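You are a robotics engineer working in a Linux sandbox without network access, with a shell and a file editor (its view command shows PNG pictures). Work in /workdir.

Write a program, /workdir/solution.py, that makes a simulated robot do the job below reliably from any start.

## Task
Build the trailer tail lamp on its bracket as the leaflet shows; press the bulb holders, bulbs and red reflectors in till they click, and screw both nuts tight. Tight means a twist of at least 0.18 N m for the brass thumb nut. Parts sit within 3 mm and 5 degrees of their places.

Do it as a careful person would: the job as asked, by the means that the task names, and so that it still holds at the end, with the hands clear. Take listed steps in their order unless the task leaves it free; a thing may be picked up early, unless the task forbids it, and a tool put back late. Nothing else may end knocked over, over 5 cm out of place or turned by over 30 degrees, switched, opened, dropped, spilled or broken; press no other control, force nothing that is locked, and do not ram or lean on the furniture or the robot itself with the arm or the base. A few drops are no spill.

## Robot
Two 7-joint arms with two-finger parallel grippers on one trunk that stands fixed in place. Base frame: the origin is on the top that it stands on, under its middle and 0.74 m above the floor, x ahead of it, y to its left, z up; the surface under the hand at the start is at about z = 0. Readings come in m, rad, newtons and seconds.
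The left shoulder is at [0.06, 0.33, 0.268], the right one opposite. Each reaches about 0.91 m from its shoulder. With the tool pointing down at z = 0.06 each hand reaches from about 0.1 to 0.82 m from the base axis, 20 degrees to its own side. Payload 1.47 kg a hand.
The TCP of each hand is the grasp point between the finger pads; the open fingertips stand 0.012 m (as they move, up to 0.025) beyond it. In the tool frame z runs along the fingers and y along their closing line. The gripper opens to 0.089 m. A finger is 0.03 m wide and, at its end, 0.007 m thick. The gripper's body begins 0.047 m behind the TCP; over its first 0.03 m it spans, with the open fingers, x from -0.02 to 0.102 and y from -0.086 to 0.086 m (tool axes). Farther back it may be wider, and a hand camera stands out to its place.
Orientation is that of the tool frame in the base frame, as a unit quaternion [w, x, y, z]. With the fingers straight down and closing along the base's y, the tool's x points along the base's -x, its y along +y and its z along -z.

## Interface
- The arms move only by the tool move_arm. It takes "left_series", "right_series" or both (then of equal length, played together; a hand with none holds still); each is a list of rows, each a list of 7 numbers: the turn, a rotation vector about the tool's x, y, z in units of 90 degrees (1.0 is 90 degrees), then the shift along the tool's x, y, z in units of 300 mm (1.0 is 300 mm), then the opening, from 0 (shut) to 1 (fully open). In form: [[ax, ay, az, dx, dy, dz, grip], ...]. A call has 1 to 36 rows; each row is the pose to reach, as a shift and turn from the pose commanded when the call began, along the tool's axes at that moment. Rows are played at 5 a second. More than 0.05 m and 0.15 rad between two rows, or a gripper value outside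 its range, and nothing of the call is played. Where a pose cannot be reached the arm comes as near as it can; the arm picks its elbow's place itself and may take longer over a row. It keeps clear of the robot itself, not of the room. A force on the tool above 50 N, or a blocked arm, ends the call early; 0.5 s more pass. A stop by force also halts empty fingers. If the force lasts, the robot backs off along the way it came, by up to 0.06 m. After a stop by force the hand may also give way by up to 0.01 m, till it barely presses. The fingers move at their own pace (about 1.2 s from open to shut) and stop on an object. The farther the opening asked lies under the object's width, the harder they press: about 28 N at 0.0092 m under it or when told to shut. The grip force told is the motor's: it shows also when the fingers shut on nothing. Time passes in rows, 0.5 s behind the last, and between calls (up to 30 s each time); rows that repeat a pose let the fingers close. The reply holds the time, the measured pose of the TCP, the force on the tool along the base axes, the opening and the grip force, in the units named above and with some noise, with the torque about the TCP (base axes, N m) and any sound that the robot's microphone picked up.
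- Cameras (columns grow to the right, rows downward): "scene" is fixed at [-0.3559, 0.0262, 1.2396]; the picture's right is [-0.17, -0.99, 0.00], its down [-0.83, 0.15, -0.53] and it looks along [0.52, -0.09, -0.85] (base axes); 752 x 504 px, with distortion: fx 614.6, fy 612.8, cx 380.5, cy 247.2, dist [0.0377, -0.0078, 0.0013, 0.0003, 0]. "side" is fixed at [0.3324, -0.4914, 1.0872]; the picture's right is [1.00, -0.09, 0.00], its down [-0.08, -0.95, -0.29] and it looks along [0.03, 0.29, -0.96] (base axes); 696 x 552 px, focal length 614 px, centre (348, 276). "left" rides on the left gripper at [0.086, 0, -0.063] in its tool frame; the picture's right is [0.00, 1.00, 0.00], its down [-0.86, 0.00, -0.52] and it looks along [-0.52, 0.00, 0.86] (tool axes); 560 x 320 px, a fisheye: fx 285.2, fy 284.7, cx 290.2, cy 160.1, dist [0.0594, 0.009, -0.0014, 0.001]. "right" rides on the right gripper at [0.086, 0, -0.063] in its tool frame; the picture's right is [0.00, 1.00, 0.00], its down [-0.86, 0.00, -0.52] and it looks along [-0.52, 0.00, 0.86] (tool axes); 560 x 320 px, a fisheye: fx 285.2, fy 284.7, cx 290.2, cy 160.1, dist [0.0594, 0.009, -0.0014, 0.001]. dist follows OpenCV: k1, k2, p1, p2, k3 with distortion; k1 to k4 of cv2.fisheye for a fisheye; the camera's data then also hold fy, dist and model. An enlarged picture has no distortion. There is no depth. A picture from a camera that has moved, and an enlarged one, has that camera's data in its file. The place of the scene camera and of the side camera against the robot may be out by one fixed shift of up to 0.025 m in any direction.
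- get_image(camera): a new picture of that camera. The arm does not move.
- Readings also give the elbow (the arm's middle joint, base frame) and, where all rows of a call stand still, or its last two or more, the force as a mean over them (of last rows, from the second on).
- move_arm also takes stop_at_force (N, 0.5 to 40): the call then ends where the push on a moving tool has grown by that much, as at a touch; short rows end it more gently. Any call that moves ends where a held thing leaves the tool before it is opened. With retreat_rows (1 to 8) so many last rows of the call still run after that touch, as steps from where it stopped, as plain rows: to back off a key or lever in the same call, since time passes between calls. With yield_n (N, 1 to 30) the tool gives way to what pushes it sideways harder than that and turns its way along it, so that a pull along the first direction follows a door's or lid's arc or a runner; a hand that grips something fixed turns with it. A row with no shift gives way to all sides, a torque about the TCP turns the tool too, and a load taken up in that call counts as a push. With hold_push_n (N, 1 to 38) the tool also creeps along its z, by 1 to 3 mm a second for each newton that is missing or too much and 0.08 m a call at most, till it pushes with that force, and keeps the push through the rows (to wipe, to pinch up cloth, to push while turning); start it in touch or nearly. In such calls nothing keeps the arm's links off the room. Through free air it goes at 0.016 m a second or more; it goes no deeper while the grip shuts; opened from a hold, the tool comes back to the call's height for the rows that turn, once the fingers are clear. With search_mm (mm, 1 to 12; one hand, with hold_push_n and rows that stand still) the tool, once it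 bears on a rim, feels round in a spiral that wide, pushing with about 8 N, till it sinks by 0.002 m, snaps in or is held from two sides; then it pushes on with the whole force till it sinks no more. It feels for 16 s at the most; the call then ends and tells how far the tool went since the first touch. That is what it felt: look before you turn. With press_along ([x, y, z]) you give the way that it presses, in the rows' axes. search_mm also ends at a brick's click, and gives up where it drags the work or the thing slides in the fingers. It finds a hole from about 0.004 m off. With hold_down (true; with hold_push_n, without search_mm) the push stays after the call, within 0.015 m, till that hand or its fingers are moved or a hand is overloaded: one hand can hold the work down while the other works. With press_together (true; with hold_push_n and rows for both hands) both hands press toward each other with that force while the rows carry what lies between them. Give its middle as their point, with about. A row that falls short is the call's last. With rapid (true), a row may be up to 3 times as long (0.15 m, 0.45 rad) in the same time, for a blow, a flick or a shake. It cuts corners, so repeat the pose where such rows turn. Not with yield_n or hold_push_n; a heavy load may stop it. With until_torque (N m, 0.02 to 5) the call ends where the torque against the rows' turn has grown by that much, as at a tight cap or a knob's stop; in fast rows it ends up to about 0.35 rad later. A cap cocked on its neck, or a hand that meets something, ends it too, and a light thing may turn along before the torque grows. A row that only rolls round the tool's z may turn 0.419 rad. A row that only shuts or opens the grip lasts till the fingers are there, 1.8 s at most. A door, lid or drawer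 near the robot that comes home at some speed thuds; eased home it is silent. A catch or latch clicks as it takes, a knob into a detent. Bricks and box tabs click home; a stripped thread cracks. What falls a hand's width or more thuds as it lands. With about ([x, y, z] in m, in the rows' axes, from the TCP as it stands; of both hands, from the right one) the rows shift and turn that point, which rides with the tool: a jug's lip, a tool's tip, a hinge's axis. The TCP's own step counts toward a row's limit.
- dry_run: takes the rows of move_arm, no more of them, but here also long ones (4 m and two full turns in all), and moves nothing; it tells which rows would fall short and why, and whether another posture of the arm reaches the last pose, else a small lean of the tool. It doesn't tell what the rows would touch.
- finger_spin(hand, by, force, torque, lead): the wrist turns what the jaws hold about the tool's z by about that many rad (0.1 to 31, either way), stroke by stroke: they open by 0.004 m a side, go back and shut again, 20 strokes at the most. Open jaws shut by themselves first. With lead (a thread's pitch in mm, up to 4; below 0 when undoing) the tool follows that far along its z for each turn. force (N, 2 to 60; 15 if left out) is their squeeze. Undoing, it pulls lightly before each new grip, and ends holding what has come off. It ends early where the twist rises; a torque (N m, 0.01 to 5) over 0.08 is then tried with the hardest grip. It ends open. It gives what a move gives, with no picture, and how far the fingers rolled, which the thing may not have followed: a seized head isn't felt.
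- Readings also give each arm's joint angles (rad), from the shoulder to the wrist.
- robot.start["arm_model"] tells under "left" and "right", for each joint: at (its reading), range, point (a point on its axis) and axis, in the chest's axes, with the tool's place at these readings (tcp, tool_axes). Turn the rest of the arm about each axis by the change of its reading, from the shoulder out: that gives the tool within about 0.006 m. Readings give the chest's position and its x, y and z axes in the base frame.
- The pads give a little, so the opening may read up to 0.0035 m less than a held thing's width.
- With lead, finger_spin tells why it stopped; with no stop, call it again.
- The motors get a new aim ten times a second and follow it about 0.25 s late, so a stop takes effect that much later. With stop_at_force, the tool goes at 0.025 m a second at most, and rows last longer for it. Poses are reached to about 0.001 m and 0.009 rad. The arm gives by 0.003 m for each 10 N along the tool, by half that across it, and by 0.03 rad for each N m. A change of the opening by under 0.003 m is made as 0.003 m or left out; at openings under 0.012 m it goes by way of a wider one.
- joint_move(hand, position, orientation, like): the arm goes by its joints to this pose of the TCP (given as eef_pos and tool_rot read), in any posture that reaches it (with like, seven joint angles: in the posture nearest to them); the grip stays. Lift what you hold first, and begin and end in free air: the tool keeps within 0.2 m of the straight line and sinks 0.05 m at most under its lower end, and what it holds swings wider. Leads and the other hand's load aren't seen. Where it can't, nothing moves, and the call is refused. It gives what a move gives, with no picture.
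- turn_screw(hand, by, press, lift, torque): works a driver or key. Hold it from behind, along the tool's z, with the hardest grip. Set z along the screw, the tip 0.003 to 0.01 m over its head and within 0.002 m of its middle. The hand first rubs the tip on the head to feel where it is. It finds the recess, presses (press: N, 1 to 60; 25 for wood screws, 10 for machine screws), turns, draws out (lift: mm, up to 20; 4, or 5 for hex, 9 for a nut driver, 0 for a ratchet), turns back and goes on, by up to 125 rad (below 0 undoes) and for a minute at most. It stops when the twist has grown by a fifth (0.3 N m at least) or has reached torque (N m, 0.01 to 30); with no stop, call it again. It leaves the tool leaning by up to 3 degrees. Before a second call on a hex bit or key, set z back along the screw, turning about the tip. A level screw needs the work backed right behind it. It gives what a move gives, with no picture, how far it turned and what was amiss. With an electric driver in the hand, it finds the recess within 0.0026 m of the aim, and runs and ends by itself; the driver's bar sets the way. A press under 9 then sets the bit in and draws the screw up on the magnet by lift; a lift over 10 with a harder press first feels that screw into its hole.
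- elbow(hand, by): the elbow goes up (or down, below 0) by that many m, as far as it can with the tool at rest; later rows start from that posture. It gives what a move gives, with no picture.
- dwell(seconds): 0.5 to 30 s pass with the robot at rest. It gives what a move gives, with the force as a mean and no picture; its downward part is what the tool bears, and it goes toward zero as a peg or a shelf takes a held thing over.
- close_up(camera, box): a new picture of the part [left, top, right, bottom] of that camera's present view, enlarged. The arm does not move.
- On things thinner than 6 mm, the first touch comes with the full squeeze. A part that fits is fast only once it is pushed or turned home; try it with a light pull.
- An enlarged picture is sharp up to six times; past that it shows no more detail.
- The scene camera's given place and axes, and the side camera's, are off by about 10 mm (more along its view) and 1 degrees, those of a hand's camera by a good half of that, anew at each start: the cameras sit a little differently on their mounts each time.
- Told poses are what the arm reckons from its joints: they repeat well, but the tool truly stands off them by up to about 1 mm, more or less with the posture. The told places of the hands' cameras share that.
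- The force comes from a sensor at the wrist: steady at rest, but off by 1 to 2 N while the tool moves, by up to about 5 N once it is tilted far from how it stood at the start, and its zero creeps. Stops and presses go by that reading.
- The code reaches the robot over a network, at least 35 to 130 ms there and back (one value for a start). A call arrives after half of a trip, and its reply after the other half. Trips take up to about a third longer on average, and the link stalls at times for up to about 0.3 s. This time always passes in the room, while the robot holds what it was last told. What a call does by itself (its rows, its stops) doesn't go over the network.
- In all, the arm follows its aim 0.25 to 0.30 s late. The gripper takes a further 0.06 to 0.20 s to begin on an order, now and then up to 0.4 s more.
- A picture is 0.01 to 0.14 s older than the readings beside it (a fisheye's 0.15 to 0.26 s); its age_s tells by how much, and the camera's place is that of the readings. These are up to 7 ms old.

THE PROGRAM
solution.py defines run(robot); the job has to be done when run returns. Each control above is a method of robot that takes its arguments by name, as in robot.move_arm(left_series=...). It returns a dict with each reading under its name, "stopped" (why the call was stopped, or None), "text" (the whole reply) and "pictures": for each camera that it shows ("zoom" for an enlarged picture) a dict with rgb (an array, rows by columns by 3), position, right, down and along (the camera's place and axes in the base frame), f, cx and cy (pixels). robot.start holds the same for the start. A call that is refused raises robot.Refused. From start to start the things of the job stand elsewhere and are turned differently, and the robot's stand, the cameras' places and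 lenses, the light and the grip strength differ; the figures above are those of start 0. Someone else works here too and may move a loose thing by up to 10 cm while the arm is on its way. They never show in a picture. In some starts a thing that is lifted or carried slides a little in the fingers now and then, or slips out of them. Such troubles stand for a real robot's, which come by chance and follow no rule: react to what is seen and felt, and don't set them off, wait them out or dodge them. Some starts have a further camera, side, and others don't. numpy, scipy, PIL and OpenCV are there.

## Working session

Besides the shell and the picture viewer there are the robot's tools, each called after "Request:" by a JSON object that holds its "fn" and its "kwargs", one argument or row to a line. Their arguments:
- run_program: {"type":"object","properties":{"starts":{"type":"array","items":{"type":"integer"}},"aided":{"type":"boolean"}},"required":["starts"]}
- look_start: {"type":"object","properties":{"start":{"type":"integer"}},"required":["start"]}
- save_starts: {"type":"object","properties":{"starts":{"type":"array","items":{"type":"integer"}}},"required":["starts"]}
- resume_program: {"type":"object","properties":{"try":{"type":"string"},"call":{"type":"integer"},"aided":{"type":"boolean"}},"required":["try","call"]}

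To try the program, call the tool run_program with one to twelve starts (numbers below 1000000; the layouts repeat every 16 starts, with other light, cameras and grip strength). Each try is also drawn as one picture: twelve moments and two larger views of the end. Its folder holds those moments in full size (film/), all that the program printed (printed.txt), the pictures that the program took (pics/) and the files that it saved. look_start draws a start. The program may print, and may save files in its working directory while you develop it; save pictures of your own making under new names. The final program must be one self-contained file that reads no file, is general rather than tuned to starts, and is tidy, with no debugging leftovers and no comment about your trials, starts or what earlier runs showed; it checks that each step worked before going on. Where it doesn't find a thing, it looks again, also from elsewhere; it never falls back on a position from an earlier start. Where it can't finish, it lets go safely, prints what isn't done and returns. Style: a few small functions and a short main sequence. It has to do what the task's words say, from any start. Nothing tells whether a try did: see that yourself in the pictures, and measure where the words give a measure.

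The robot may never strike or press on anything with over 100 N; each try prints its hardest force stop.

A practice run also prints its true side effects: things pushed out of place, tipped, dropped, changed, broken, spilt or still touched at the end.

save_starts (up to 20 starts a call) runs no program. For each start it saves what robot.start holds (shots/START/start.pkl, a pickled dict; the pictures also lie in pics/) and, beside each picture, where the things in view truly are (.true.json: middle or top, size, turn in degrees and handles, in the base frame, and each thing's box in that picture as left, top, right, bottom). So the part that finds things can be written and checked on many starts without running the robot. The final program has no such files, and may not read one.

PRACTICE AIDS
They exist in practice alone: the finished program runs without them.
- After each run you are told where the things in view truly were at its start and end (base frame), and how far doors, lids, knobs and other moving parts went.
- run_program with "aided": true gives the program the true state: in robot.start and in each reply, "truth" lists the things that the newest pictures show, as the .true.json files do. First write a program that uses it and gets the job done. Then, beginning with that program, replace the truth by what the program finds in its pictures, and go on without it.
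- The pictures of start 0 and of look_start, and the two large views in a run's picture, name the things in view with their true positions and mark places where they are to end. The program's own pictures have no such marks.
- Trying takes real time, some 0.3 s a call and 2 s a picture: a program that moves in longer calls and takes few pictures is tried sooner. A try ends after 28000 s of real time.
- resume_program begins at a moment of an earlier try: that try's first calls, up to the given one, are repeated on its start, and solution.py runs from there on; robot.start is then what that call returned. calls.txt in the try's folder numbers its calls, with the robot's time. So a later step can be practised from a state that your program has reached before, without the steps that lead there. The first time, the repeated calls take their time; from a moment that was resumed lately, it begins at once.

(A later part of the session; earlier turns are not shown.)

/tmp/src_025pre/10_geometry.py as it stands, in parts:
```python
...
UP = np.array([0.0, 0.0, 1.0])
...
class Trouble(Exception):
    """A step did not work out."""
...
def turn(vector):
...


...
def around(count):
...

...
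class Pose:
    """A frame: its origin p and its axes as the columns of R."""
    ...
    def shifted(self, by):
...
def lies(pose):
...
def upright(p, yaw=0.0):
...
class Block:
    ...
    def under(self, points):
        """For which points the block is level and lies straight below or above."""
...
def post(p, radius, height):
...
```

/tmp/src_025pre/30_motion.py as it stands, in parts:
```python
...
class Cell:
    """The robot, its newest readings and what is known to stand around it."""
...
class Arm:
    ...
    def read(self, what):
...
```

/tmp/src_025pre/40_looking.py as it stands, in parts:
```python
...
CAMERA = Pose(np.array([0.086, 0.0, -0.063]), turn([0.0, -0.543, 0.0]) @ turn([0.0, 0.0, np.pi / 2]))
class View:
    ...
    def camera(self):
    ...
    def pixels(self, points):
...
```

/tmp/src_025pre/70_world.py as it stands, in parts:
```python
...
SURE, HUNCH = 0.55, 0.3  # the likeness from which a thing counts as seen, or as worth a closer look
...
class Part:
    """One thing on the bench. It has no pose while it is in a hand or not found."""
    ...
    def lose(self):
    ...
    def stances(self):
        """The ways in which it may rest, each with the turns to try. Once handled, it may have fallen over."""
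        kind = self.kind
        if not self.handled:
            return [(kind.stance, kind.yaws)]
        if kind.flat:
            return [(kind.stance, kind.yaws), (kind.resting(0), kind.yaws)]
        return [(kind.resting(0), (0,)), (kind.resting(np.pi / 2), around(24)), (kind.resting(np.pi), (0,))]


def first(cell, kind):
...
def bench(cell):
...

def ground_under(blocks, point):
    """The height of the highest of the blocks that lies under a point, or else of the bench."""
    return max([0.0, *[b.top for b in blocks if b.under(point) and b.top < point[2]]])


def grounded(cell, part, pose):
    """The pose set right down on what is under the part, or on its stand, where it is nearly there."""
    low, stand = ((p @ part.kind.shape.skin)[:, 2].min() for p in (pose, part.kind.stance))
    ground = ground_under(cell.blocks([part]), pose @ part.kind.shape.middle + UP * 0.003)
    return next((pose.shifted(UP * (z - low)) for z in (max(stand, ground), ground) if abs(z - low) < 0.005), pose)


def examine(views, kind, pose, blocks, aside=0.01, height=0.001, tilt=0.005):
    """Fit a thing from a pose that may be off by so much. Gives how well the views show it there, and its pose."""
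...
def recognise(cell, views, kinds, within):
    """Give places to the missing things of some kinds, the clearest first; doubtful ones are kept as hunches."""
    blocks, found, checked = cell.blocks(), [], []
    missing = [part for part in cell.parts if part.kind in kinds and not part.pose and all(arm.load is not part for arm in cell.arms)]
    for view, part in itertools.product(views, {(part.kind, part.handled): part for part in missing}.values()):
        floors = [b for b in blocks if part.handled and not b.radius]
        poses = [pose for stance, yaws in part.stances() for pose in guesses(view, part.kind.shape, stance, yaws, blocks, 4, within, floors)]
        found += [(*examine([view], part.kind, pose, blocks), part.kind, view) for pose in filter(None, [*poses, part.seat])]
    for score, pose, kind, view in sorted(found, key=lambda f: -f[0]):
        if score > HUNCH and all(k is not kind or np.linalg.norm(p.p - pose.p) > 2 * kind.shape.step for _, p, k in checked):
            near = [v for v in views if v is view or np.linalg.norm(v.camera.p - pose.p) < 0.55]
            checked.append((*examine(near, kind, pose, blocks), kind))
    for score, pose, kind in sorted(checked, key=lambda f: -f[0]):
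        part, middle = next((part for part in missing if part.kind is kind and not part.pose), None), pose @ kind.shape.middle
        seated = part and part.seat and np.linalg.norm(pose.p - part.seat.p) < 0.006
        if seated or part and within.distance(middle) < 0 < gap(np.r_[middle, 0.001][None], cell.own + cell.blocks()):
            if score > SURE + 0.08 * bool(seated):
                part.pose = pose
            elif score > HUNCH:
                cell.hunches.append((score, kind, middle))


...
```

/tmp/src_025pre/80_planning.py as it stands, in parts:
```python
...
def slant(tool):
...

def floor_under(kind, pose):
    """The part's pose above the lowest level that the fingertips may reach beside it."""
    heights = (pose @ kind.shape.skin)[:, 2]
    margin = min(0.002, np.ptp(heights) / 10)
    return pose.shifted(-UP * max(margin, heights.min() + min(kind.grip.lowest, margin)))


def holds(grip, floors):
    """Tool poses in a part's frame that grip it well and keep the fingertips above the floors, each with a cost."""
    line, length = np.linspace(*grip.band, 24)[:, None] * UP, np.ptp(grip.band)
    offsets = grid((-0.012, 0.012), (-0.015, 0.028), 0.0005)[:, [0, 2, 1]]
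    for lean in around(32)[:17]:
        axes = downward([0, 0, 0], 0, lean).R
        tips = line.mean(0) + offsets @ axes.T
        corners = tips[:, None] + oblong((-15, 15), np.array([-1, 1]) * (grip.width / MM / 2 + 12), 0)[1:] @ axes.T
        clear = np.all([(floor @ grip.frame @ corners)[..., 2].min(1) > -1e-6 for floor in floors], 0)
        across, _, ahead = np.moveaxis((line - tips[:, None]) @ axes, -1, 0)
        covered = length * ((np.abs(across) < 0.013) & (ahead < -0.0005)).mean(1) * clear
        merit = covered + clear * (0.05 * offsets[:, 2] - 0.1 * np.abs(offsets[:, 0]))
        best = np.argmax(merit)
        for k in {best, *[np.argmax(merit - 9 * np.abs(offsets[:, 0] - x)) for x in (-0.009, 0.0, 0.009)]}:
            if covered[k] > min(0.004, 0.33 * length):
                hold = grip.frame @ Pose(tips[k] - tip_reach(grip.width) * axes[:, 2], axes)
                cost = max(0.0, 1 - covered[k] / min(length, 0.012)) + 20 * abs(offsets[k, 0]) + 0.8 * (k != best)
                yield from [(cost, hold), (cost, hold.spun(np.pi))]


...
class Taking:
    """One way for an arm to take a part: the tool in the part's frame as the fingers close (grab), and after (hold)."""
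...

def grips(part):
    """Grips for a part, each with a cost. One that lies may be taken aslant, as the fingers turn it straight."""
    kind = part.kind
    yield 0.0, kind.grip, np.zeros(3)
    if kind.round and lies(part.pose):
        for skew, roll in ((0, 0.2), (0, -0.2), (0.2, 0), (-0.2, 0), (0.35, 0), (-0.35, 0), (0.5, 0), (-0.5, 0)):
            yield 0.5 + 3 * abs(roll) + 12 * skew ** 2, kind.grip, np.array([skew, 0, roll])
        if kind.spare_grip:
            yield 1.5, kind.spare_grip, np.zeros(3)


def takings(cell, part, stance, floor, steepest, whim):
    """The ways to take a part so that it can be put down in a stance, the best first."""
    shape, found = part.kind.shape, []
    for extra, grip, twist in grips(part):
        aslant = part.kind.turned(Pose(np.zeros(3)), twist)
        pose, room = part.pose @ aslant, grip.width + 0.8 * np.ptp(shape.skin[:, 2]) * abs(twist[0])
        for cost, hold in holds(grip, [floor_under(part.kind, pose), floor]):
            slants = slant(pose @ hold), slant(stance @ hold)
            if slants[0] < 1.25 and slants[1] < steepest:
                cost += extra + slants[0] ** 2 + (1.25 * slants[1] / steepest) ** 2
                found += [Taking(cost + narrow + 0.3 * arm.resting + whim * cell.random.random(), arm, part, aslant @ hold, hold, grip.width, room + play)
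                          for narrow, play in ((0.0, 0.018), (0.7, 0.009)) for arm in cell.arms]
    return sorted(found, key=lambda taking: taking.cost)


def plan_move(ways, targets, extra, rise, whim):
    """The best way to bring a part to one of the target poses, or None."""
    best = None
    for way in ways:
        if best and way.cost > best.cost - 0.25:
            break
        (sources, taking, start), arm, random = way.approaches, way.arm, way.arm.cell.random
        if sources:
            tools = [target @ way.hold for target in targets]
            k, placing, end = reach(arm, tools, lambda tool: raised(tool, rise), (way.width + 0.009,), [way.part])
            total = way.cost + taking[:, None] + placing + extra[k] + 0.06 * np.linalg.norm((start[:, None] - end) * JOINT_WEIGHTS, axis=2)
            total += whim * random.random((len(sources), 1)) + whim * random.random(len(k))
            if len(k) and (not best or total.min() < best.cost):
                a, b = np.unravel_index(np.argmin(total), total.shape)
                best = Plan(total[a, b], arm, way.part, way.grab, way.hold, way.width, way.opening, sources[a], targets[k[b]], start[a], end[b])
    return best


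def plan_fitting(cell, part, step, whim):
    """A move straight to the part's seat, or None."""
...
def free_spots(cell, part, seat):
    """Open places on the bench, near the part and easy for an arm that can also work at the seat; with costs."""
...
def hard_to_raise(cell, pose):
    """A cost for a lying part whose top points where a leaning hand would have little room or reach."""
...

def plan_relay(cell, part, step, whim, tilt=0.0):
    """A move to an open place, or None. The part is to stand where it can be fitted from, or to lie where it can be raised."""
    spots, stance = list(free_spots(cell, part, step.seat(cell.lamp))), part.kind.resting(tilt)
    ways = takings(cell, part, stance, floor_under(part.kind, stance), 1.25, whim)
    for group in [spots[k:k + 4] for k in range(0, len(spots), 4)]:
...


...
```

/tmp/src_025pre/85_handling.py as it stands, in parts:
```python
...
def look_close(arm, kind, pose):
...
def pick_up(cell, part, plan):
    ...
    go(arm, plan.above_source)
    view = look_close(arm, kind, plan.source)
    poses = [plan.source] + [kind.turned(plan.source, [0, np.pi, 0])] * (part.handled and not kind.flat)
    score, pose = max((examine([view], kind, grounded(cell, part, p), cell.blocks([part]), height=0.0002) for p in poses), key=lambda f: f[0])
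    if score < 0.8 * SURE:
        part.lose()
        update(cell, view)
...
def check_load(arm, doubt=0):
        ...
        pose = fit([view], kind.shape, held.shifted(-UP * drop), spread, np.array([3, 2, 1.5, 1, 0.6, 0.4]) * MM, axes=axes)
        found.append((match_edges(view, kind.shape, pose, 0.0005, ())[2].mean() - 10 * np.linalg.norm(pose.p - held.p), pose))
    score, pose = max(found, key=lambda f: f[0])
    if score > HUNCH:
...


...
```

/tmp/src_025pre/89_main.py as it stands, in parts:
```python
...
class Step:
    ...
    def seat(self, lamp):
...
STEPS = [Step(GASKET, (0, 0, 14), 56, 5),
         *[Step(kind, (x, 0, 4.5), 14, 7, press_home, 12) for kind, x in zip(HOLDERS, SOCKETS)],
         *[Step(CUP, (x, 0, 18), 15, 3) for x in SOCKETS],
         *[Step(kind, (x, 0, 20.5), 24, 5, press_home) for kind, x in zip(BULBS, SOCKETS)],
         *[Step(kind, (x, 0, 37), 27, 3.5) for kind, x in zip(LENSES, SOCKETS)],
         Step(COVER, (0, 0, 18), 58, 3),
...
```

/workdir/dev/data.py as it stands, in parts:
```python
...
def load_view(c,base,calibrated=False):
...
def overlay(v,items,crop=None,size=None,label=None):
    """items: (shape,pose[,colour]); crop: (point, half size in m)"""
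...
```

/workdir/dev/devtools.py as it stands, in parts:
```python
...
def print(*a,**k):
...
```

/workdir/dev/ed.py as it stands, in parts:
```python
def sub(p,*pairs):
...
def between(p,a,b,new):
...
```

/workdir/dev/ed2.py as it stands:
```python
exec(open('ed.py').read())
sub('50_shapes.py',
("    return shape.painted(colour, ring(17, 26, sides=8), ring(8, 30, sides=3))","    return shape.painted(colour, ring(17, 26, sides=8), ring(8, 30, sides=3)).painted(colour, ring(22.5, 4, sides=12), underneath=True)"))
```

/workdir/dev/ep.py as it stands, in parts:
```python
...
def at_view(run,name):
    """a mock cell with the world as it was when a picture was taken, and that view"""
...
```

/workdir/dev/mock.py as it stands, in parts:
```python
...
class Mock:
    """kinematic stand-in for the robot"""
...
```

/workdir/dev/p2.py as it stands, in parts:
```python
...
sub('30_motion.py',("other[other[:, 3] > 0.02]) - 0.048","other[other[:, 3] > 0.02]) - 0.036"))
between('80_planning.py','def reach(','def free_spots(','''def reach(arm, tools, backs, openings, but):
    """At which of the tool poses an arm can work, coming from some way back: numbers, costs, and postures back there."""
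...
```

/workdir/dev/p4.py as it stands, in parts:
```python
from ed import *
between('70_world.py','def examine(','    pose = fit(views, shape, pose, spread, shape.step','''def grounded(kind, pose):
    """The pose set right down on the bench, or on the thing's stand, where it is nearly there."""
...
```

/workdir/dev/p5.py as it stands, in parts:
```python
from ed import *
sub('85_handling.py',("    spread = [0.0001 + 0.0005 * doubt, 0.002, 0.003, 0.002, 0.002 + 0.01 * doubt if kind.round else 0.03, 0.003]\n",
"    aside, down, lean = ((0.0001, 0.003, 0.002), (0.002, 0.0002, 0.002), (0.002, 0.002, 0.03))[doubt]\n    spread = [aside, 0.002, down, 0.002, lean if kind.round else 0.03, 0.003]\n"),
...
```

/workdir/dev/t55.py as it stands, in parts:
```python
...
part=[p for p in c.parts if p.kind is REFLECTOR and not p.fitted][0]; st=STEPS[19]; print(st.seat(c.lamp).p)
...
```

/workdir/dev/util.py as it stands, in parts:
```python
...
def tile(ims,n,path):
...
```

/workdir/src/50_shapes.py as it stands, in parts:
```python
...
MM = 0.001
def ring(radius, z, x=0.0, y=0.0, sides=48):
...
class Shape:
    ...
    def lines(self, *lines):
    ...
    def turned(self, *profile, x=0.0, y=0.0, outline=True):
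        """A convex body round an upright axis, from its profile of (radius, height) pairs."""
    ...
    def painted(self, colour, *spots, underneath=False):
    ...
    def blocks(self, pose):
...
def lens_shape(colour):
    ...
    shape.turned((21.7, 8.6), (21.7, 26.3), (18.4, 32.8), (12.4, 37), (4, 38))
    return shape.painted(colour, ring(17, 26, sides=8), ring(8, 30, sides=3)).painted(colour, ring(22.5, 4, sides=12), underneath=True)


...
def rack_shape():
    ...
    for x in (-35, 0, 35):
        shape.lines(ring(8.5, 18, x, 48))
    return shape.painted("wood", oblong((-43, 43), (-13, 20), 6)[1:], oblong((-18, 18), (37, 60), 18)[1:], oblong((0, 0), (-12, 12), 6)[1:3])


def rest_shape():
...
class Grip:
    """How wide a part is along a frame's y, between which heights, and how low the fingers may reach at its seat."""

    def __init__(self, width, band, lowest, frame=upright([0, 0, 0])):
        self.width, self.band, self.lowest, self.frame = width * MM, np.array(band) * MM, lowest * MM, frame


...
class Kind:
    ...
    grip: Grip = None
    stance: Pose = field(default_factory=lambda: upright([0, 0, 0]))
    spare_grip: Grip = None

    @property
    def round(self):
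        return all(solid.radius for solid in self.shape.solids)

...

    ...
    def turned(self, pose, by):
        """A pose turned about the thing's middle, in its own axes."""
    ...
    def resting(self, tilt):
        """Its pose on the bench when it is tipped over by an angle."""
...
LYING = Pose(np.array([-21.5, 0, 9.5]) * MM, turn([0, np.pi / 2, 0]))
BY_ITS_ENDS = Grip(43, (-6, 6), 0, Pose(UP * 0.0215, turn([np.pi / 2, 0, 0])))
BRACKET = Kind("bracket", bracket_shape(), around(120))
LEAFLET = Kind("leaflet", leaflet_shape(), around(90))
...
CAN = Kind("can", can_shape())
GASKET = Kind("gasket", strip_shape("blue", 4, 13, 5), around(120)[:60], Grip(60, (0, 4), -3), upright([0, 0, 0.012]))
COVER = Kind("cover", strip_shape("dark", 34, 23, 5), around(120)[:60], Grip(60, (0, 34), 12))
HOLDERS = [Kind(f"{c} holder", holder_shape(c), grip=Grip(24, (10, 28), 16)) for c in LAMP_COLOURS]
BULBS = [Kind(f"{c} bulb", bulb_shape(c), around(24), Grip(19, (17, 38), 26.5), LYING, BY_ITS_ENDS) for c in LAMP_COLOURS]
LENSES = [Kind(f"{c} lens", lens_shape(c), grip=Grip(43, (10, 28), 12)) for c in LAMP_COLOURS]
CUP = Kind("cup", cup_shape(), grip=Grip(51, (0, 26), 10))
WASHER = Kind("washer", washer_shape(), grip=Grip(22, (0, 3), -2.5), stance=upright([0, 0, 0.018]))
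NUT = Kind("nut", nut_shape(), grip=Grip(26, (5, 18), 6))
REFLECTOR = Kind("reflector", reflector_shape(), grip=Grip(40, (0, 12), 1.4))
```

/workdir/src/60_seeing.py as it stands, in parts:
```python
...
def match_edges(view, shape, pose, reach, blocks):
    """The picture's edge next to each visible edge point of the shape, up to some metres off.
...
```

View /tmp/a.png

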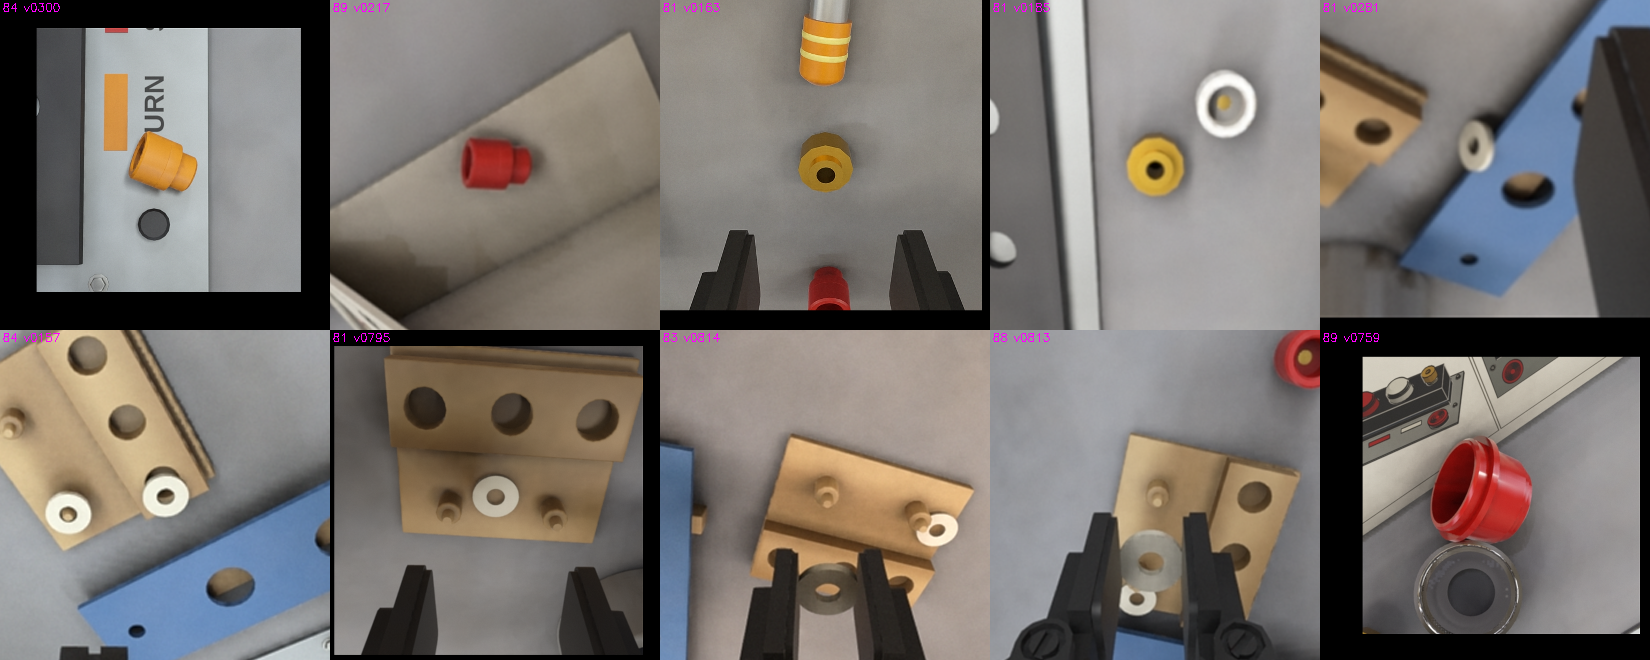

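```bash
cd /workdir/dev; export OMP_NUM_THREADS=1 OPENBLAS_NUM_THREADS=1; cat > ed3.py <<'E'
exec(open('ed.py').read())
sub('50_shapes.py',
('''        shape.lines(ring(8.5, 18, x, 48))
''','''        shape.lines(ring(8.5, 18, x, 48))
    for x in (-25, 25):
        shape.turned((5.5, 6), (5.5, 17), x=x, outline=False)
'''),
('''    """How wide a part is along a frame's y, between which heights, and how low the fingers may reach at its seat."""

    def __init__(self, width, band, lowest, frame=upright([0, 0, 0])):
        self.width, self.band, self.lowest, self.frame = width * MM, np.array(band) * MM, lowest * MM, frame
''','''    """How wide a part is along a frame's y, between which heights, and how low the fingers may reach: at its seat, and ever."""

    def __init__(self, width, band, lowest=0, ever=-1000, frame=upright([0, 0, 0])):
        self.width, self.band, self.lowest, self.ever, self.frame = width * MM, np.array(band) * MM, lowest * MM, ever * MM, frame


def by_its_ends(length):
    return Grip(length, (-6, 6), frame=Pose(UP * length / 2 * MM, turn([np.pi / 2, 0, 0])))
'''),
('''    stance: Pose = field(default_factory=lambda: upright([0, 0, 0]))
    spare_grip: Grip = None
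''','''    spare_grip: Grip = None
    stance: Pose = field(default_factory=lambda: upright([0, 0, 0]))
    lying_tilt: float = np.pi / 2
'''),
('''BY_ITS_ENDS = Grip(43, (-6, 6), 0, Pose(UP * 0.0215, turn([np.pi / 2, 0, 0])))
''',''),
("Grip(60, (0, 4), -3), upright([0, 0, 0.012]))","Grip(60, (0, 4), -3), stance=upright([0, 0, 0.012]))"),
("grip=Grip(24, (10, 28), 16))","grip=Grip(24, (10, 28), 16), spare_grip=by_its_ends(28))"),
("LYING, BY_ITS_ENDS)","by_its_ends(43), LYING)"),
("grip=Grip(43, (10, 28), 12))","grip=Grip(43, (10, 28), 12, 11), spare_grip=Grip(51, (6, 9.5)), lying_tilt=1.77)"),
("grip=Grip(26, (5, 18), 6))","grip=Grip(26, (5, 18), 6), spare_grip=by_its_ends(18))"))
sub('70_world.py',
('''        """The ways in which it may rest, each with the turns to try. Once handled, it may have fallen over."""
''','''        """The ways in which it may rest, each with the turns to try. Once handled, it may have fallen over.

        A cup is not looked for on its side: there its mirror shows too little of it.
        """
'''),
("        return [(kind.resting(0), (0,)), (kind.resting(np.pi / 2), around(24)), (kind.resting(np.pi), (0,))]\n",
'''        return [(kind.resting(0), (0,)), (kind.resting(np.pi), (0,))] + [(kind.resting(kind.lying_tilt), around(24))] * (kind is not CUP)

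    def guesses(self, view, blocks, within):
        """Rough poses for it in a view. Once handled, it may be on top of something."""
        floors = [b for b in blocks if self.handled and not b.radius]
        return [pose for stance, yaws in self.stances() for pose in guesses(view, self.kind.shape, stance, yaws, blocks, 4, within, floors)]
'''),
('''def ground_under(blocks, point):
    """The height of the highest of the blocks that lies under a point, or else of the bench."""
    return max([0.0, *[b.top for b in blocks if b.under(point) and b.top < point[2]]])
''','''def ground_under(blocks, points):
    """The height of the highest of the blocks that lies under any of the points, or else of the bench."""
    return max([0.0, *[b.top for b in blocks if np.any(b.under(points) & (b.top < points[..., 2] + 0.003))]])
'''),
("pose @ part.kind.shape.middle + UP * 0.003)","pose @ part.kind.shape.middle)"),
('''        floors = [b for b in blocks if part.handled and not b.radius]
        poses = [pose for stance, yaws in part.stances() for pose in guesses(view, part.kind.shape, stance, yaws, blocks, 4, within, floors)]
        found += [(*examine([view], part.kind, pose, blocks), part.kind, view) for pose in filter(None, [*poses, part.seat])]
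''','''        poses = filter(None, [*part.guesses(view, blocks, within), part.seat])
        found += [(*examine([view], part.kind, pose, blocks), part.kind, view) for pose in poses]
'''))
sub('80_planning.py',
('''def floor_under(kind, pose):
    """The part's pose above the lowest level that the fingertips may reach beside it."""
    heights = (pose @ kind.shape.skin)[:, 2]
    margin = min(0.002, np.ptp(heights) / 10)
    return pose.shifted(-UP * max(margin, heights.min() + min(kind.grip.lowest, margin)))
''','''def floor_under(kind, pose, blocks=()):
    """The part's pose above the lowest level that the fingertips may reach beside it."""
    skin = pose @ kind.shape.skin
    margin = min(0.002, np.ptp(skin[:, 2]) / 10)
    return pose.shifted(-UP * max(ground_under(blocks, skin) + margin, skin[:, 2].min() + min(kind.grip.lowest, margin)))
'''),
('''        clear = np.all([(floor @ grip.frame @ corners)[..., 2].min(1) > -1e-6 for floor in floors], 0)
''','''        clear = np.all([(floor @ grip.frame @ corners)[..., 2].min(1) > -1e-6 for floor in floors], 0)
        clear &= corners[..., 2].min(1) - 0.05 * max(0.0, axes[2, 2]) > grip.ever
'''))
between('80_planning.py','def grips(part):','def plan_move','''def grips(part):
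    """Grips for a part, each with a cost, a twist and a height to keep off the floor.

    One that lies may be taken aslant, as the fingers turn it straight; one that fell among things, with the very tips.
    """
    kind, straight = part.kind, np.zeros(3)
    for cost, grip in [(0.0, kind.grip)] + [(1.5, kind.spare_grip)] * bool(kind.spare_grip):
        yield from [(cost, grip, straight, 0.0)] + [(cost + 1.5, grip, straight, 0.007)] * part.handled
    if kind.round and lies(part.pose):
        for skew, roll in ((0, 0.2), (0, -0.2), (0.2, 0), (-0.2, 0), (0.35, 0), (-0.35, 0), (0.5, 0), (-0.5, 0)):
            yield 0.5 + 3 * abs(roll) + 12 * skew ** 2, kind.grip, np.array([skew, 0, roll]), 0.0


def takings(cell, part, stance, floor, steepest, whim):
    """The ways to take a part so that it can be put down in a stance, the best first."""
    shape, found = part.kind.shape, []
    for extra, grip, twist, height in grips(part):
        aslant = part.kind.turned(Pose(np.zeros(3)), twist)
        pose, room = part.pose @ aslant, grip.width + 0.8 * np.ptp(shape.skin[:, 2]) * abs(twist[0])
        for cost, hold in holds(grip, [floor_under(part.kind, pose, cell.blocks([part])).shifted(-UP * height), floor]):
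            slants, grazing = (slant(pose @ hold), slant(stance @ hold)), max(0.0, 0.6 + (pose @ hold @ CAMERA).R[2, 2])
            if slants[0] < 1.25 and slants[1] < steepest:
                cost += extra + slants[0] ** 2 + (1.25 * slants[1] / steepest) ** 2 + 3 * grazing * part.handled
                found += [Taking(cost + narrow + 0.3 * arm.resting + whim * cell.random.random(), arm, part, aslant @ hold, hold, grip.width, room + play)
                          for narrow, play in ((0.0, 0.018), (0.7, 0.009)) for arm in cell.arms]
    return sorted(found, key=lambda taking: taking.cost)


''')
between('80_planning.py','def plan_relay','\0' and None,'''def plan_via(cell, part, step, whim, tilts):
    """The first of the moves that bring a part to its seat by way of open places, where it rests at the given tilts; or None."""
    if not tilts:
        return plan_fitting(cell, part, step, whim)
    spots, stance = list(free_spots(cell, part, step.seat(cell.lamp))), part.kind.resting(tilts[0])
    ways = takings(cell, part, stance, floor_under(part.kind, stance), 1.25, whim)
    for group in [spots[k:k + 4] for k in range(0, len(spots), 4)]:
        targets = [upright(spot, yaw) @ stance for spot, _ in group for yaw in around(12)]
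        costs = np.repeat([cost for _, cost in group], 12) + [hard_to_raise(cell, target) if tilts[0] else 0.0 for target in targets]
        plan = plan_move(ways, targets, costs, 0.06, whim)
        if plan:
            here, part.pose = part.pose, plan.target
            onward, part.pose = plan_via(cell, part, step, 0.0, tilts[1:]), here
            if onward:
                return plan
    return None


def plan_next(cell, part, step, whim):
    """The next move for a part, and whether it leads to the seat. One that has fallen over is righted in stages."""
    stages = [tilt for tilt in (0.0, part.kind.lying_tilt, np.pi) if tilt < part.pose.tilt + 0.8]
    for count in range(len(stages) + 1):
        plan = plan_via(cell, part, step, whim, stages[:count][::-1])
        if plan:
            return plan, count == 0
    part.lose()
    raise Trouble(f"no arm can take the {part} from where it seems to lie")


''')
sub('85_handling.py',
('''    view = look_close(arm, kind, plan.source)
    poses = [plan.source] + [kind.turned(plan.source, [0, np.pi, 0])] * (part.handled and not kind.flat)
    score, pose = max((examine([view], kind, grounded(cell, part, p), cell.blocks([part]), height=0.0002) for p in poses), key=lambda f: f[0])
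    if score < 0.8 * SURE:
''','''    view, blocks = look_close(arm, kind, plan.source), cell.blocks([part])
    rivals = part.guesses(view, blocks, post(part.middle - UP, 0.04, 2)) if part.handled else []
    fits = [examine([view], kind, grounded(cell, part, p), blocks, height=0.0002) for p in [plan.source, *rivals]]
    score, pose = max(fits, key=lambda f: f[0] + 0.08 * (f is fits[0]))
    if score < 0.8 * SURE:
'''),
('''        found.append((match_edges(view, kind.shape, pose, 0.0005, ())[2].mean() - 10 * np.linalg.norm(pose.p - held.p), pose))
''','''        clear = match_edges(view, kind.shape, pose, 0.0005, ())[2]
        found.append((clear.sum() / max(len(clear), 1) - 10 * np.linalg.norm(pose.p - held.p), pose))
'''))
E
python3 ed3.py; cat devtools.py | cut -c1-260; cat t20.py t55.py
```

```text
# ---- dev tools
import json, time, pickle, sys
from PIL import Image
np.set_printoptions(precision=4,suppress=True,linewidth=170)
LOG=open('log.txt','w',buffering=1)
def log(*a): print(*a,file=LOG)
_call=Cell.call
def _logged(self,control,**a):
    self.n=getattr(self,'n',0)+1
    try: r=_call(self,control,**a)
    except Exception as e:
        log(f'  [{self.n}] {control} REFUSED {e}',{k:np.round(v,3).tolist() for k,v in a.items() if k in('position','like')}); raise
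    if r.get('truth'): self.truth=r['truth']
    h=a.get('hand') or ('left' if 'left_series' in a else 'right')
    std=('clock','left_eef','left_tool','left_contact','left_wrist','left_gripper','left_joint','left_elbow','right_eef','right_tool','right_contact','right_wrist','right_gripper','right_joint','right_elbow','chest','left joints','right joints','truth','stops 
    extra=' | '.join(l for l in r['text'].split('\n') if not l.startswith(std))
    extra=extra.replace('; the commanded pose now lies on the row\'s line, as far along as the tool got','').replace('the force on the tool changed by as much as was asked','FORCE').replace('; the commanded pose is now the measured one','')
    if 'left_eef_pos' in r and (control!='dwell' or extra):
        o={k:v for k,v in a.items() if not k.endswith('series') and k not in('hand','position','orientation','like','press_along')}
        log(f"  [{self.n}] {r['clock']:.0f}s {control[:5]} {h[0]} {o or ''} p{r[h+'_eef_pos']} F{r[h+'_contact_force']} w{r[h+'_gripper_width']} {extra}".replace(', ',','))
    elif control=='dry_run' and 'short' in r['text']: log(f'  [{self.n}] dry',r['text'])
    return r
Cell.call=_logged
_view=View.__init__
TAG=['']
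def _saved(self,arm,point,angle):
    _view(self,arm,point,angle); c=arm.cell; self.name=f'v{c.n:04d}{TAG[0]}'
    Image.fromarray(self.rgb.astype(np.uint8)).save(self.name+'.png')
    d={k:getattr(self,k) for k in('f','centre','balls')}
    d.update(arm=arm.name,point=np.array(point),told=(self.told.p,self.told.R),tool=(self.tool.p,self.tool.R),error=(arm.camera_error.p,arm.camera_error.R),reading={k:v for k,v in c.reading.items() if k not in('pictures','text','arm_model','truth')},lamp=c.lam
    d['world']=[(p.pose and (p.pose.p,p.pose.R),p.last_seen,p.handled,p.fast,p.fitted) for p in c.parts]; d['truth']=getattr(c,'truth',None)
    pickle.dump(d,open(self.name+'.pkl','wb')); log('  picture',self.name)
View.__init__=_saved
def revive(robot,s=8):
    """after a resume: give robot.start an arm model and readings"""
    st=pickle.load(open(f'/workdir/shots/{s}/start.pkl','rb'))
    if 'left_eef_pos' not in robot.start: robot.start.update({k:v for k,v in robot.dwell(seconds=.5).items() if k!='pictures'})
    robot.start['arm_model']=robot.start.get('arm_model') or st['arm_model']; robot.start['pictures']=st['pictures']
import builtins
QUIET=[]
def print(*a,**k):
    if QUIET and "file" not in k: return builtins.print(*a,file=LOG)
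    builtins.print(*a,**k) if 'file' in k else (builtins.print(*a,file=LOG),builtins.print(*a))
def _trace(name,show):
    f=globals()[name]
    def g(*a,**k):
        t=time.process_time()
        try: r=f(*a,**k)
        except Exception as e:
            log(f'{name} raised {type(e).__name__}: {e}'); raise
        s=show(r,*a,**k)
        if s: log(f'{name}: {s}'+(f' [{time.process_time()-t:.0f}s cpu]' if time.process_time()-t>3 else ''))
        return r
    globals()[name]=g
def _pp(p): return 'None' if not p else f'{p.p} yaw{p.yaw:.3f} tilt{p.tilt:.3f}'
def _stock(r,cell,views):
    pickle.dump([(str(p),p.pose and (p.pose.p,p.pose.R)) for p in cell.parts],open(f'stock{cell.n:04d}.pkl','wb'))
    return 'missing '+', '.join(str(p) for p in cell.parts if not p.pose)+' | hunches '+', '.join(f'{k.name} {s:.2f} {m[:2].round(3)}' for s,k,m in cell.hunches)
_trace('take_stock',_stock)
_trace('survey',lambda r,cell:'lamp '+_pp(cell.lamp)+''.join(f'\n    {p}: {p.middle} yaw{p.pose.yaw:.2f}' for p in cell.parts if p.pose))
_trace('calibrate',lambda r,arm,*a:f'{arm.name} {_pp(r)} err {arm.camera_error.p} {turn_vector(arm.camera_error.R)}')
_trace('plan_next',lambda r,cell,part,step,whim:f'== {part} {"FIT" if r[1] else "RELAY"} {r[0].arm.name} cost{r[0].cost:.1f} slants {slant(r[0].source@r[0].hold):.2f} {slant(r[0].target@r[0].hold):.2f} open{r[0].opening:.3f} twist{turn_vector(r[0].grab.R@r[0].
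_trace('examine',lambda r,views,kind,pose,*a,**k:'pick_up' in(sys._getframe(2).f_code.co_name,sys._getframe(3).f_code.co_name) and f'{views[0].name} {kind.name} {r[0]:.2f} moved {((r[1].p-pose.p)*1000).round(1)} -> {_pp(r[1])}')
_trace('lamp_in',lambda r,view,b:f'shift {(r.p-view.arm.cell.lamp.p)*1000} yaw {r.yaw-view.arm.cell.lamp.yaw:.4f} tilt {r.tilt:.4f}')
_cs=check_seat
def check_seat(arm,part,step):
    global examine
    e=examine; L=[]
    def examine(views,*a): r=e(views,*a); L.append((views[0].name,r[0])); return r
    try: _cs(arm,part,step)
    finally: examine=e
    log('check_seat:',part,{n:[round(float(s),2) for m,s in L if m==n] for n,_ in L},part.pose and ((step.seat(arm.cell.lamp).inverse()@part.pose.p*1000).round(1),round(part.pose.tilt,3)),'fast' if part.fast else '')
_cl=check_load
def check_load(arm,doubt=0):
    b=arm.in_hand; v=_cl(arm,doubt); a=arm.in_hand; pickle.dump((str(arm.load),(b.p,b.R),(a.p,a.R)),open(v.name+'.hand','wb'))
    log(f'check_load: {v.name} shift {((a.p-b.p)*1000).round(1)} turn {turn_vector(a.R@b.R.T).round(3)} edges {match_edges(v,arm.load.kind.shape,arm.pose@a,.0005,())[2].mean():.2f}'); return v
_inst=install
def install(cell,step):
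    log(f'#### STEP {STEPS.index(step)} {step.kind.name} at call {cell.n} clock {cell.reading["clock"]:.0f}')
    pickle.dump(dict(n=cell.n,lamp=(cell.lamp.p,cell.lamp.R),keep=list(cell.keep_out),parts=[(p.pose and (p.pose.p,p.pose.R),p.last_seen,p.handled,p.fast,p.fitted) for p in cell.parts],
        arms=[((a.camera_error.p,a.camera_error.R),a.rest,a.resting,a.asked,(a.aim.p,a.aim.R)) for a in cell.arms]),open(f'state{STEPS.index(step):02d}.pkl','wb'))
    return _inst(cell,step)
def load_state(robot,d,k,fresh=False):
    """a Cell as it was at the beginning of step k of the run in folder d"""
    if not fresh: revive(robot,int(d.split('start')[-1])%16)
    S=pickle.load(open(f'/workdir/runs/{d}/state{k:02d}.pkl','rb')); c=Cell(robot); c.n=0 if fresh else S['n']; c.lamp=Pose(*S['lamp'])
    c.parts=[Part(BRACKET)]+[Part(kind) for kind in [LEAFLET,REST,*FURNITURE,*SMALL_PARTS,WASHER,WASHER]]
    for p,(P,*r) in zip(c.parts,S['parts']): p.pose=P and Pose(*P); p.last_seen,p.handled,p.fast,p.fitted=r
    c.keep_out={"wall": block(c.lamp, (-2, 2), (0.39, 1), (0, 2))}
    for a,(e,rest,resting,asked,aim) in zip(c.arms,S['arms']):
        a.camera_error=Pose(*e)
        if not fresh: a.rest,a.resting,a.asked,a.aim=rest,resting,asked,Pose(*aim)
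    if fresh:
        for a in c.arms: a.choose_rest()
    return c
def which_start(robot,dirs):
    for d in dirs:
        st=pickle.load(open(f'/workdir/shots/{int(d.split("start")[-1])}/start.pkl','rb'))
        if np.allclose(st['left_eef_pos']+st['right_eef_pos'],robot.start['left_eef_pos']+robot.start['right_eef_pos'],atol=.002): return d
class Watchdog(BaseException): pass
LIMIT=dict(total=3400,step=1100,since=0)
_call2=Cell.call
def _watched(self,control,**a):
    t=self.reading['clock']
    if t>LIMIT['total'] or t>LIMIT['since']+LIMIT['step']: raise Watchdog()
    return _call2(self,control,**a)
Cell.call=_watched
_inst2=install
def install(cell,step):
    LIMIT['since']=cell.reading['clock']; return _inst2(cell,step)
_run=run
def run(robot):
    try: _run(robot)
    except Watchdog: print('WATCHDOG')
REC=open('rec.pkl','wb'); _call3=Cell.call
def _recorded(self,control,**a):
    J=lambda: {h:(self.reading[h+'_joint angles'],self.reading[h+'_gripper_width']) for h in('left','right')}
    before=J(); text='REFUSED'
    try: r=_call3(self,control,**a); text=r['text']; return r
    finally:
        if control not in('dwell','close_up'): pickle.dump(dict(n=self.n,control=control,hand=a.get('hand') or ('left' if 'left_series' in a else 'right'),args={k:v for k,v in a.items() if not k.endswith('series')},before=before,after=J(),text=text),REC); REC.
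Cell.call=_recorded
"""planner on recorded layouts"""
exec(open('data.py').read()); import time,sys
from multiprocessing import Pool
def world(d):
    s=int(d.split('start')[-1]); c=Cell(Mock(s%16,globals())); c.lamp=Pose(*pickle.load(open(d+'/cal.pkl','rb'))['lamp'])
    c.parts=[Part(BRACKET,c.lamp)]+[Part(k) for k in [LEAFLET,REST,*FURNITURE,*SMALL_PARTS,WASHER,WASHER]]; T=pickle.load(open(d+'/truth.pkl','rb'))
    for p,(n,P) in zip(c.parts,pickle.load(open(d+'/stock.pkl','rb'))):
        p.pose=P and Pose(*P)
        if not P and p.kind is not REST and 'bulb' not in n:
            ok=c.lamp@grid((-.5,.5),(-.3,.3),.05); ok=ok[gap(np.c_[ok,np.full(len(ok),.07)][:,None],c.own+c.blocks())>0]; p.pose=upright(ok[np.argmin(np.linalg.norm(ok-[.5,0,0],axis=1))])
        if 'bulb' in n:
            t=[t for t in T if t['name']==n.replace(' ',' lamp ')][0]
            if not P or np.linalg.norm(p.middle-t['centre'])>.01: p.pose=upright(np.array(t['centre'])-[0,0,.0095],np.radians(t['yaw']))@LYING
    lf=c.parts[1]
    if (c.lamp.inverse()@lf.pose.p)[1]>.3: lf.pose=c.lamp@upright([-.069,.176,0])
    c.keep_out={"wall": block(c.lamp, (-2, 2), (0.39, 1), (0, 2))}
    for a in c.arms: a.choose_rest()
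    return c
def job(d):
    c=world(d); out=[]; t0=time.time()
    for st in STEPS:
        part=min([p for p in c.parts if p.kind is st.kind and not p.fitted],key=lambda p:np.linalg.norm(p.middle-st.seat(c.lamp).p)); s=st.kind.name.split()[-1][:4]; t=time.time(); whim=0; note=False
        try:
            for k in range(6):
                plan,fitting=plan_next(c,part,st,whim); a=plan.arm; s+=f' {a.name[0]}{plan.cost:.1f}'+(f'/{slant(plan.source@plan.hold):.1f}' if slant(plan.source@plan.hold)>.05 else '')+(f'\\{slant(plan.target@plan.hold):.1f}' if slant(plan.target@plan.hold)>.05 else '')
                note|=plan.cost>3.5
                try:
                    a.plan=plan; a.set_fingers(plan.opening); go(a,plan.above_source); a.move(plan.source@plan.grab); a.set_fingers(plan.width); a.load,a.in_hand,part.pose=part,plan.hold.inverse(),None
                    a.move(raised(a.aim,.06)); go(a,plan.above_target); a.move(plan.target@plan.hold); let_go(a); part.pose=plan.target
                except Trouble as e: s+=' NOWAY'+'+'*bool(a.load); a.load=None; part.pose=plan.source; whim+=.3; note=True; continue
                if fitting: break
            else: s+=' LOOP'; note=True
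            part.pose=st.seat(c.lamp)
            if st.finish is press_home: a,T=work_above(c,part,part.pose.p[2]+st.kind.shape.skin[:,2].max(),st.fingers,np.arange(-3,7)*.2); s+=f" P{a.name[0]}{slant(T):.1f}"; note|=slant(T)>.3
            if st.finish is screw_tight: a,T=work_above(c,part,part.pose.p[2]+.014,.036); s+=f" S{a.name[0]}"+"f"*int(abs(a.joints[4])>2)
        except (Trouble,Stuck) as e:
            s+=f' FAIL({e}) at {part.pose and part.pose.p.round(3)}'; note=True
            for a in c.arms: a.load=None
        part.pose,part.fitted=st.seat(c.lamp),True
        if note: out.append(s+(f' [{time.time()-t:.0f}s]' if time.time()-t>20 else ''))
        if os.environ.get("V"): print(d[-2:],s,round(time.time()-t),flush=True)
    return d[-2:],round(time.time()-t0),'; '.join(out)
if __name__=='__main__':
    with Pool(2,maxtasksperchild=1) as p:
        for r in p.imap(job,[r for r in RUNS if r[-2:] in sys.argv[1:]] or RUNS): print(*r,flush=True)
exec(open('t20.py').read().split("if __name__")[0])
c=world('/workdir/runs/015_start1')
for st in STEPS[:19]:
    p=[p for p in c.parts if p.kind is st.kind and not p.fitted][0]; p.pose,p.fitted=st.seat(c.lamp),True
part=[p for p in c.parts if p.kind is REFLECTOR and not p.fitted][0]; st=STEPS[19]; print(st.seat(c.lamp).p)
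part.pose=upright([.33,.08,0]); a=c.arms[1]
targets=REFLECTOR.alike(st.seat(c.lamp).shifted(UP*st.play),48)
for cost,hold in holds(REFLECTOR.grip,[floor_under(REFLECTOR,part.pose),upright([0,0,-REFLECTOR.grip.lowest])]):
    sl=slant(targets[0]@hold)
    if sl>.85: continue
    for a in c.arms:
        tools=[t@hold for t in targets]; hand=hand_balls(.049); hand[hand[:,3]>.01,3]+=.004
        q,k=a.postures(tools)
        if not len(q): continue
        room=a.clearance(q,hand,[part]); m=(room-[.0003,.001,-.0005])[:,:2].min(1); b=np.argmax(m)
        n=reach(a,tools,lambda t:raised(t,.055),(.049,),[part])[0]
        print(a.name,round(cost,2),round(sl,2),hold.p,len(q),room[b],len(n))
plan=plan_fitting(c,part,st,0); print(plan.cost,plan.arm.name,slant(plan.target@plan.hold),plan.above_target,plan.above_source)
```

```bash
cd /workdir/dev; export OMP_NUM_THREADS=1 OPENBLAS_NUM_THREADS=1; cat > t66.py <<'E'
exec(open('ep.py').read()); import time
KINDS={k.name:k for k in [*HOLDERS,*LENSES,CUP,NUT,REFLECTOR,WASHER]}
CASES=[('84','v0300','orange holder',[0.2988,0.2908,0.0178]),('89','v0217','red holder',[0.581,0.1923,0.0158]),('81','v0163','nut',[0.278,0.1141,0.0092]),('81','v0185','nut',[0.2978,-0.21,0.0105]),
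('84','v0157','washer',[0.2965,0.4934,0.0195]),('81','v0782','washer',[0.0982,0.0901,0.0075]),('89','v0759','red lens',[0.4637,-0.0834,0.0239]),('88','v0856','reflector',[.5394,.2719,.007]),
('84','v0779','red lens',[.138,.028,.019]),('88','v0646','red lens',[.122,-.254,.019]),('89','v0835','white lens',[.515,-.42,.019]),('88','v0394','cup',None)]
for s,n,k,P in CASES[int(sys.argv[1])::2]:
    c,v=at_view('024_start'+s,n); kind=KINDS[k]
    part=min([p for p in c.parts if p.kind is kind],key=lambda p:0 if not p.pose else np.linalg.norm(p.middle-(P or 9))); part.lose(); part.handled=True
    t=time.time(); recognise(c,[v],[kind],bench(c)); out=f'{s} {n} {k}: '
    if not part.pose: print(out,'not found',[(round(h[0],2),h[2]) for h in c.hunches]); continue
    out+=f'{part.middle} tilt {part.pose.tilt:.2f} [{time.time()-t:.0f}s]'; st=[x for x in STEPS if x.kind is kind][0]
    for _ in range(4):
        t=time.time()
        try: plan,f=plan_next(c,part,st,0)
        except Trouble as e: out+=f' STUCK [{time.time()-t:.0f}s]'; break
        out+=f' | {plan.arm.name[0]}{plan.cost:.1f} w{plan.width*1000:.0f} {slant(plan.source@plan.hold):.2f}/{slant(plan.target@plan.hold):.2f}->{plan.target.tilt:.1f} [{time.time()-t:.0f}s]'
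        part.pose=plan.target
        if f: break
    print(out,flush=True)
E
(timeout 560 python3 -u t66.py 0 > /tmp/o1 2>&1 & timeout 560 python3 -u t66.py 1 > /tmp/o2 2>&1; wait); cat /tmp/o1 /tmp/o2
```

```text
84 v0300 orange holder:  not found [(np.float64(0.51), array([0.2987, 0.2906, 0.0172])), (np.float64(0.42), array([0.2983, 0.2907, 0.0174])), (np.float64(0.37), array([0.3325, 0.2679, 0.0178]))]
81 v0163 nut: [0.277  0.1141 0.0107] tilt 3.14 [0s] | l3.4 w26 1.18/0.39->1.6 [6s] | r2.7 w26 0.98/0.59->0.0 [4s] | l0.4 w26 0.00/0.00->0.0 [1s]
84 v0157 washer: [0.2965 0.4934 0.0195] tilt 0.00 [0s] | l0.9 w22 0.00/0.00->0.0 [1s]
89 v0759 red lens: [ 0.4664 -0.0826  0.0203] tilt 1.93 [0s] | r1.3 w43 0.36/0.20->1.8 [7s] | r5.7 w43 1.18/0.59->0.0 [3s]
84 v0779 red lens: [0.1315 0.0283 0.0194] tilt 0.00 [0s] | l0.5 w43 0.00/0.00->0.0 [1s]
89 v0835 white lens: [ 0.5145 -0.4202  0.0206] tilt 3.14 [0s] | r3.2 w51 0.79/0.59->1.8 [6s] | r4.7 w43 1.18/0.59->0.0 [3s]
89 v0217 red holder: [0.581  0.1923 0.0158] tilt 1.54 [0s] STUCK [26s]
81 v0185 nut: [ 0.2978 -0.21    0.0105] tilt 3.14 [0s] STUCK [166s]
81 v0782 washer:  not found []
88 v0856 reflector: [0.5393 0.272  0.0073] tilt 3.14 [0s] | l2.4 w40 0.98/0.59->1.6 [5s] | l4.1 w40 0.98/0.59->0.0 [1s]
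88 v0646 red lens: [ 0.1199 -0.2682  0.018 ] tilt 0.00 [0s] | r4.0 w43 0.39/0.39->0.0 [11s]
88 v0394 cup: [ 0.2137 -0.0924  0.0141] tilt 0.00 [0s] | l0.3 w51 0.00/0.00->0.0 [1s]
```

```bash
cd /workdir/dev; export OMP_NUM_THREADS=1 OPENBLAS_NUM_THREADS=1; python3 - <<'E'
exec(open('ed.py').read())
sub('50_shapes.py',('''    return shape.painted(colour, ring(17, 26, sides=8), ring(8, 30, sides=3)).painted(colour, ring(22.5, 4, sides=12), underneath=True)''','''    shape.painted(colour, ring(22.5 if colour == "white" else 16, 4, sides=12), underneath=True)
    return shape.painted(colour, ring(17, 26, sides=8), ring(8, 30, sides=3))'''))
E
cat > t63.py <<'E'
exec(open('ep.py').read())
ims=[]; C=Cell(Mock(0,globals()))
for run,n,k in [('88','v0646',1),('88','v0653',1),('88','v0658',1),('84','v0779',1),('84','v0794',1),('84','v0798',1),('83','v0904',1),('83','v0919',1),('88','v0286',2),('89','v0835',2),('89','v0849',2),('89','v0759',1)]:
    v=load_view(C,f'/workdir/runs/024_start{run}/{n}',True); kind=LENSES[k]; out=[]
    for s,y in Part(kind,handled=True).stances():
        found=[examine([v],kind,p,[],height=.0002) for p in guesses(v,kind.shape,s,y,[],4,post(v.point*[1,1,0]-UP,.045,2))]
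        out.append(max(found,key=lambda f:f[0],default=(0,None)))
    print(run,n,[round(float(s),2) for s,p in out]); p=out[1 if n!='v0759' else 2][1]
    if p and len(ims)<4 or n=='v0759': 
        im=overlay(v,[],(p@kind.shape.middle,.034),330,n); h=.034*v.f/np.linalg.norm(p@kind.shape.middle-v.camera.p); o=v.pixels(p@kind.shape.middle)-h
        P,_,cl,_=match_edges(v,kind.shape,p,.2*kind.shape.step,[])
        for u,w in zip((v.pixels(P)-o)*330/2/h,cl): cv2.circle(im,(int(u[0]),int(u[1])),1,(0,255,0) if w>.5 else (0,120,255),-1)
        ims.append(im)
tile(ims,5,'/tmp/a.png')
E
timeout 200 python3 -u t63.py
```

```text
88 v0646 [0.81, 0.71, 0.51]
88 v0653 [0.0, 0.0, 0.59]
88 v0658 [0.78, 0.75, 0.56]
84 v0779 [0.87, 0.95, 0.3]
84 v0794 [0.64, 0.82, 0.46]
84 v0798 [0.8, 0.96, 0.23]
83 v0904 [0.65, 0.91, 0.36]
83 v0919 [0.73, 0.92, 0.36]
88 v0286 [0.53, 0.94, 0.44]
89 v0835 [0.0, 0.82, 0.43]
89 v0849 [0.0, 0.87, 0.39]
89 v0759 [0.43, 0.26, 0.5]
```

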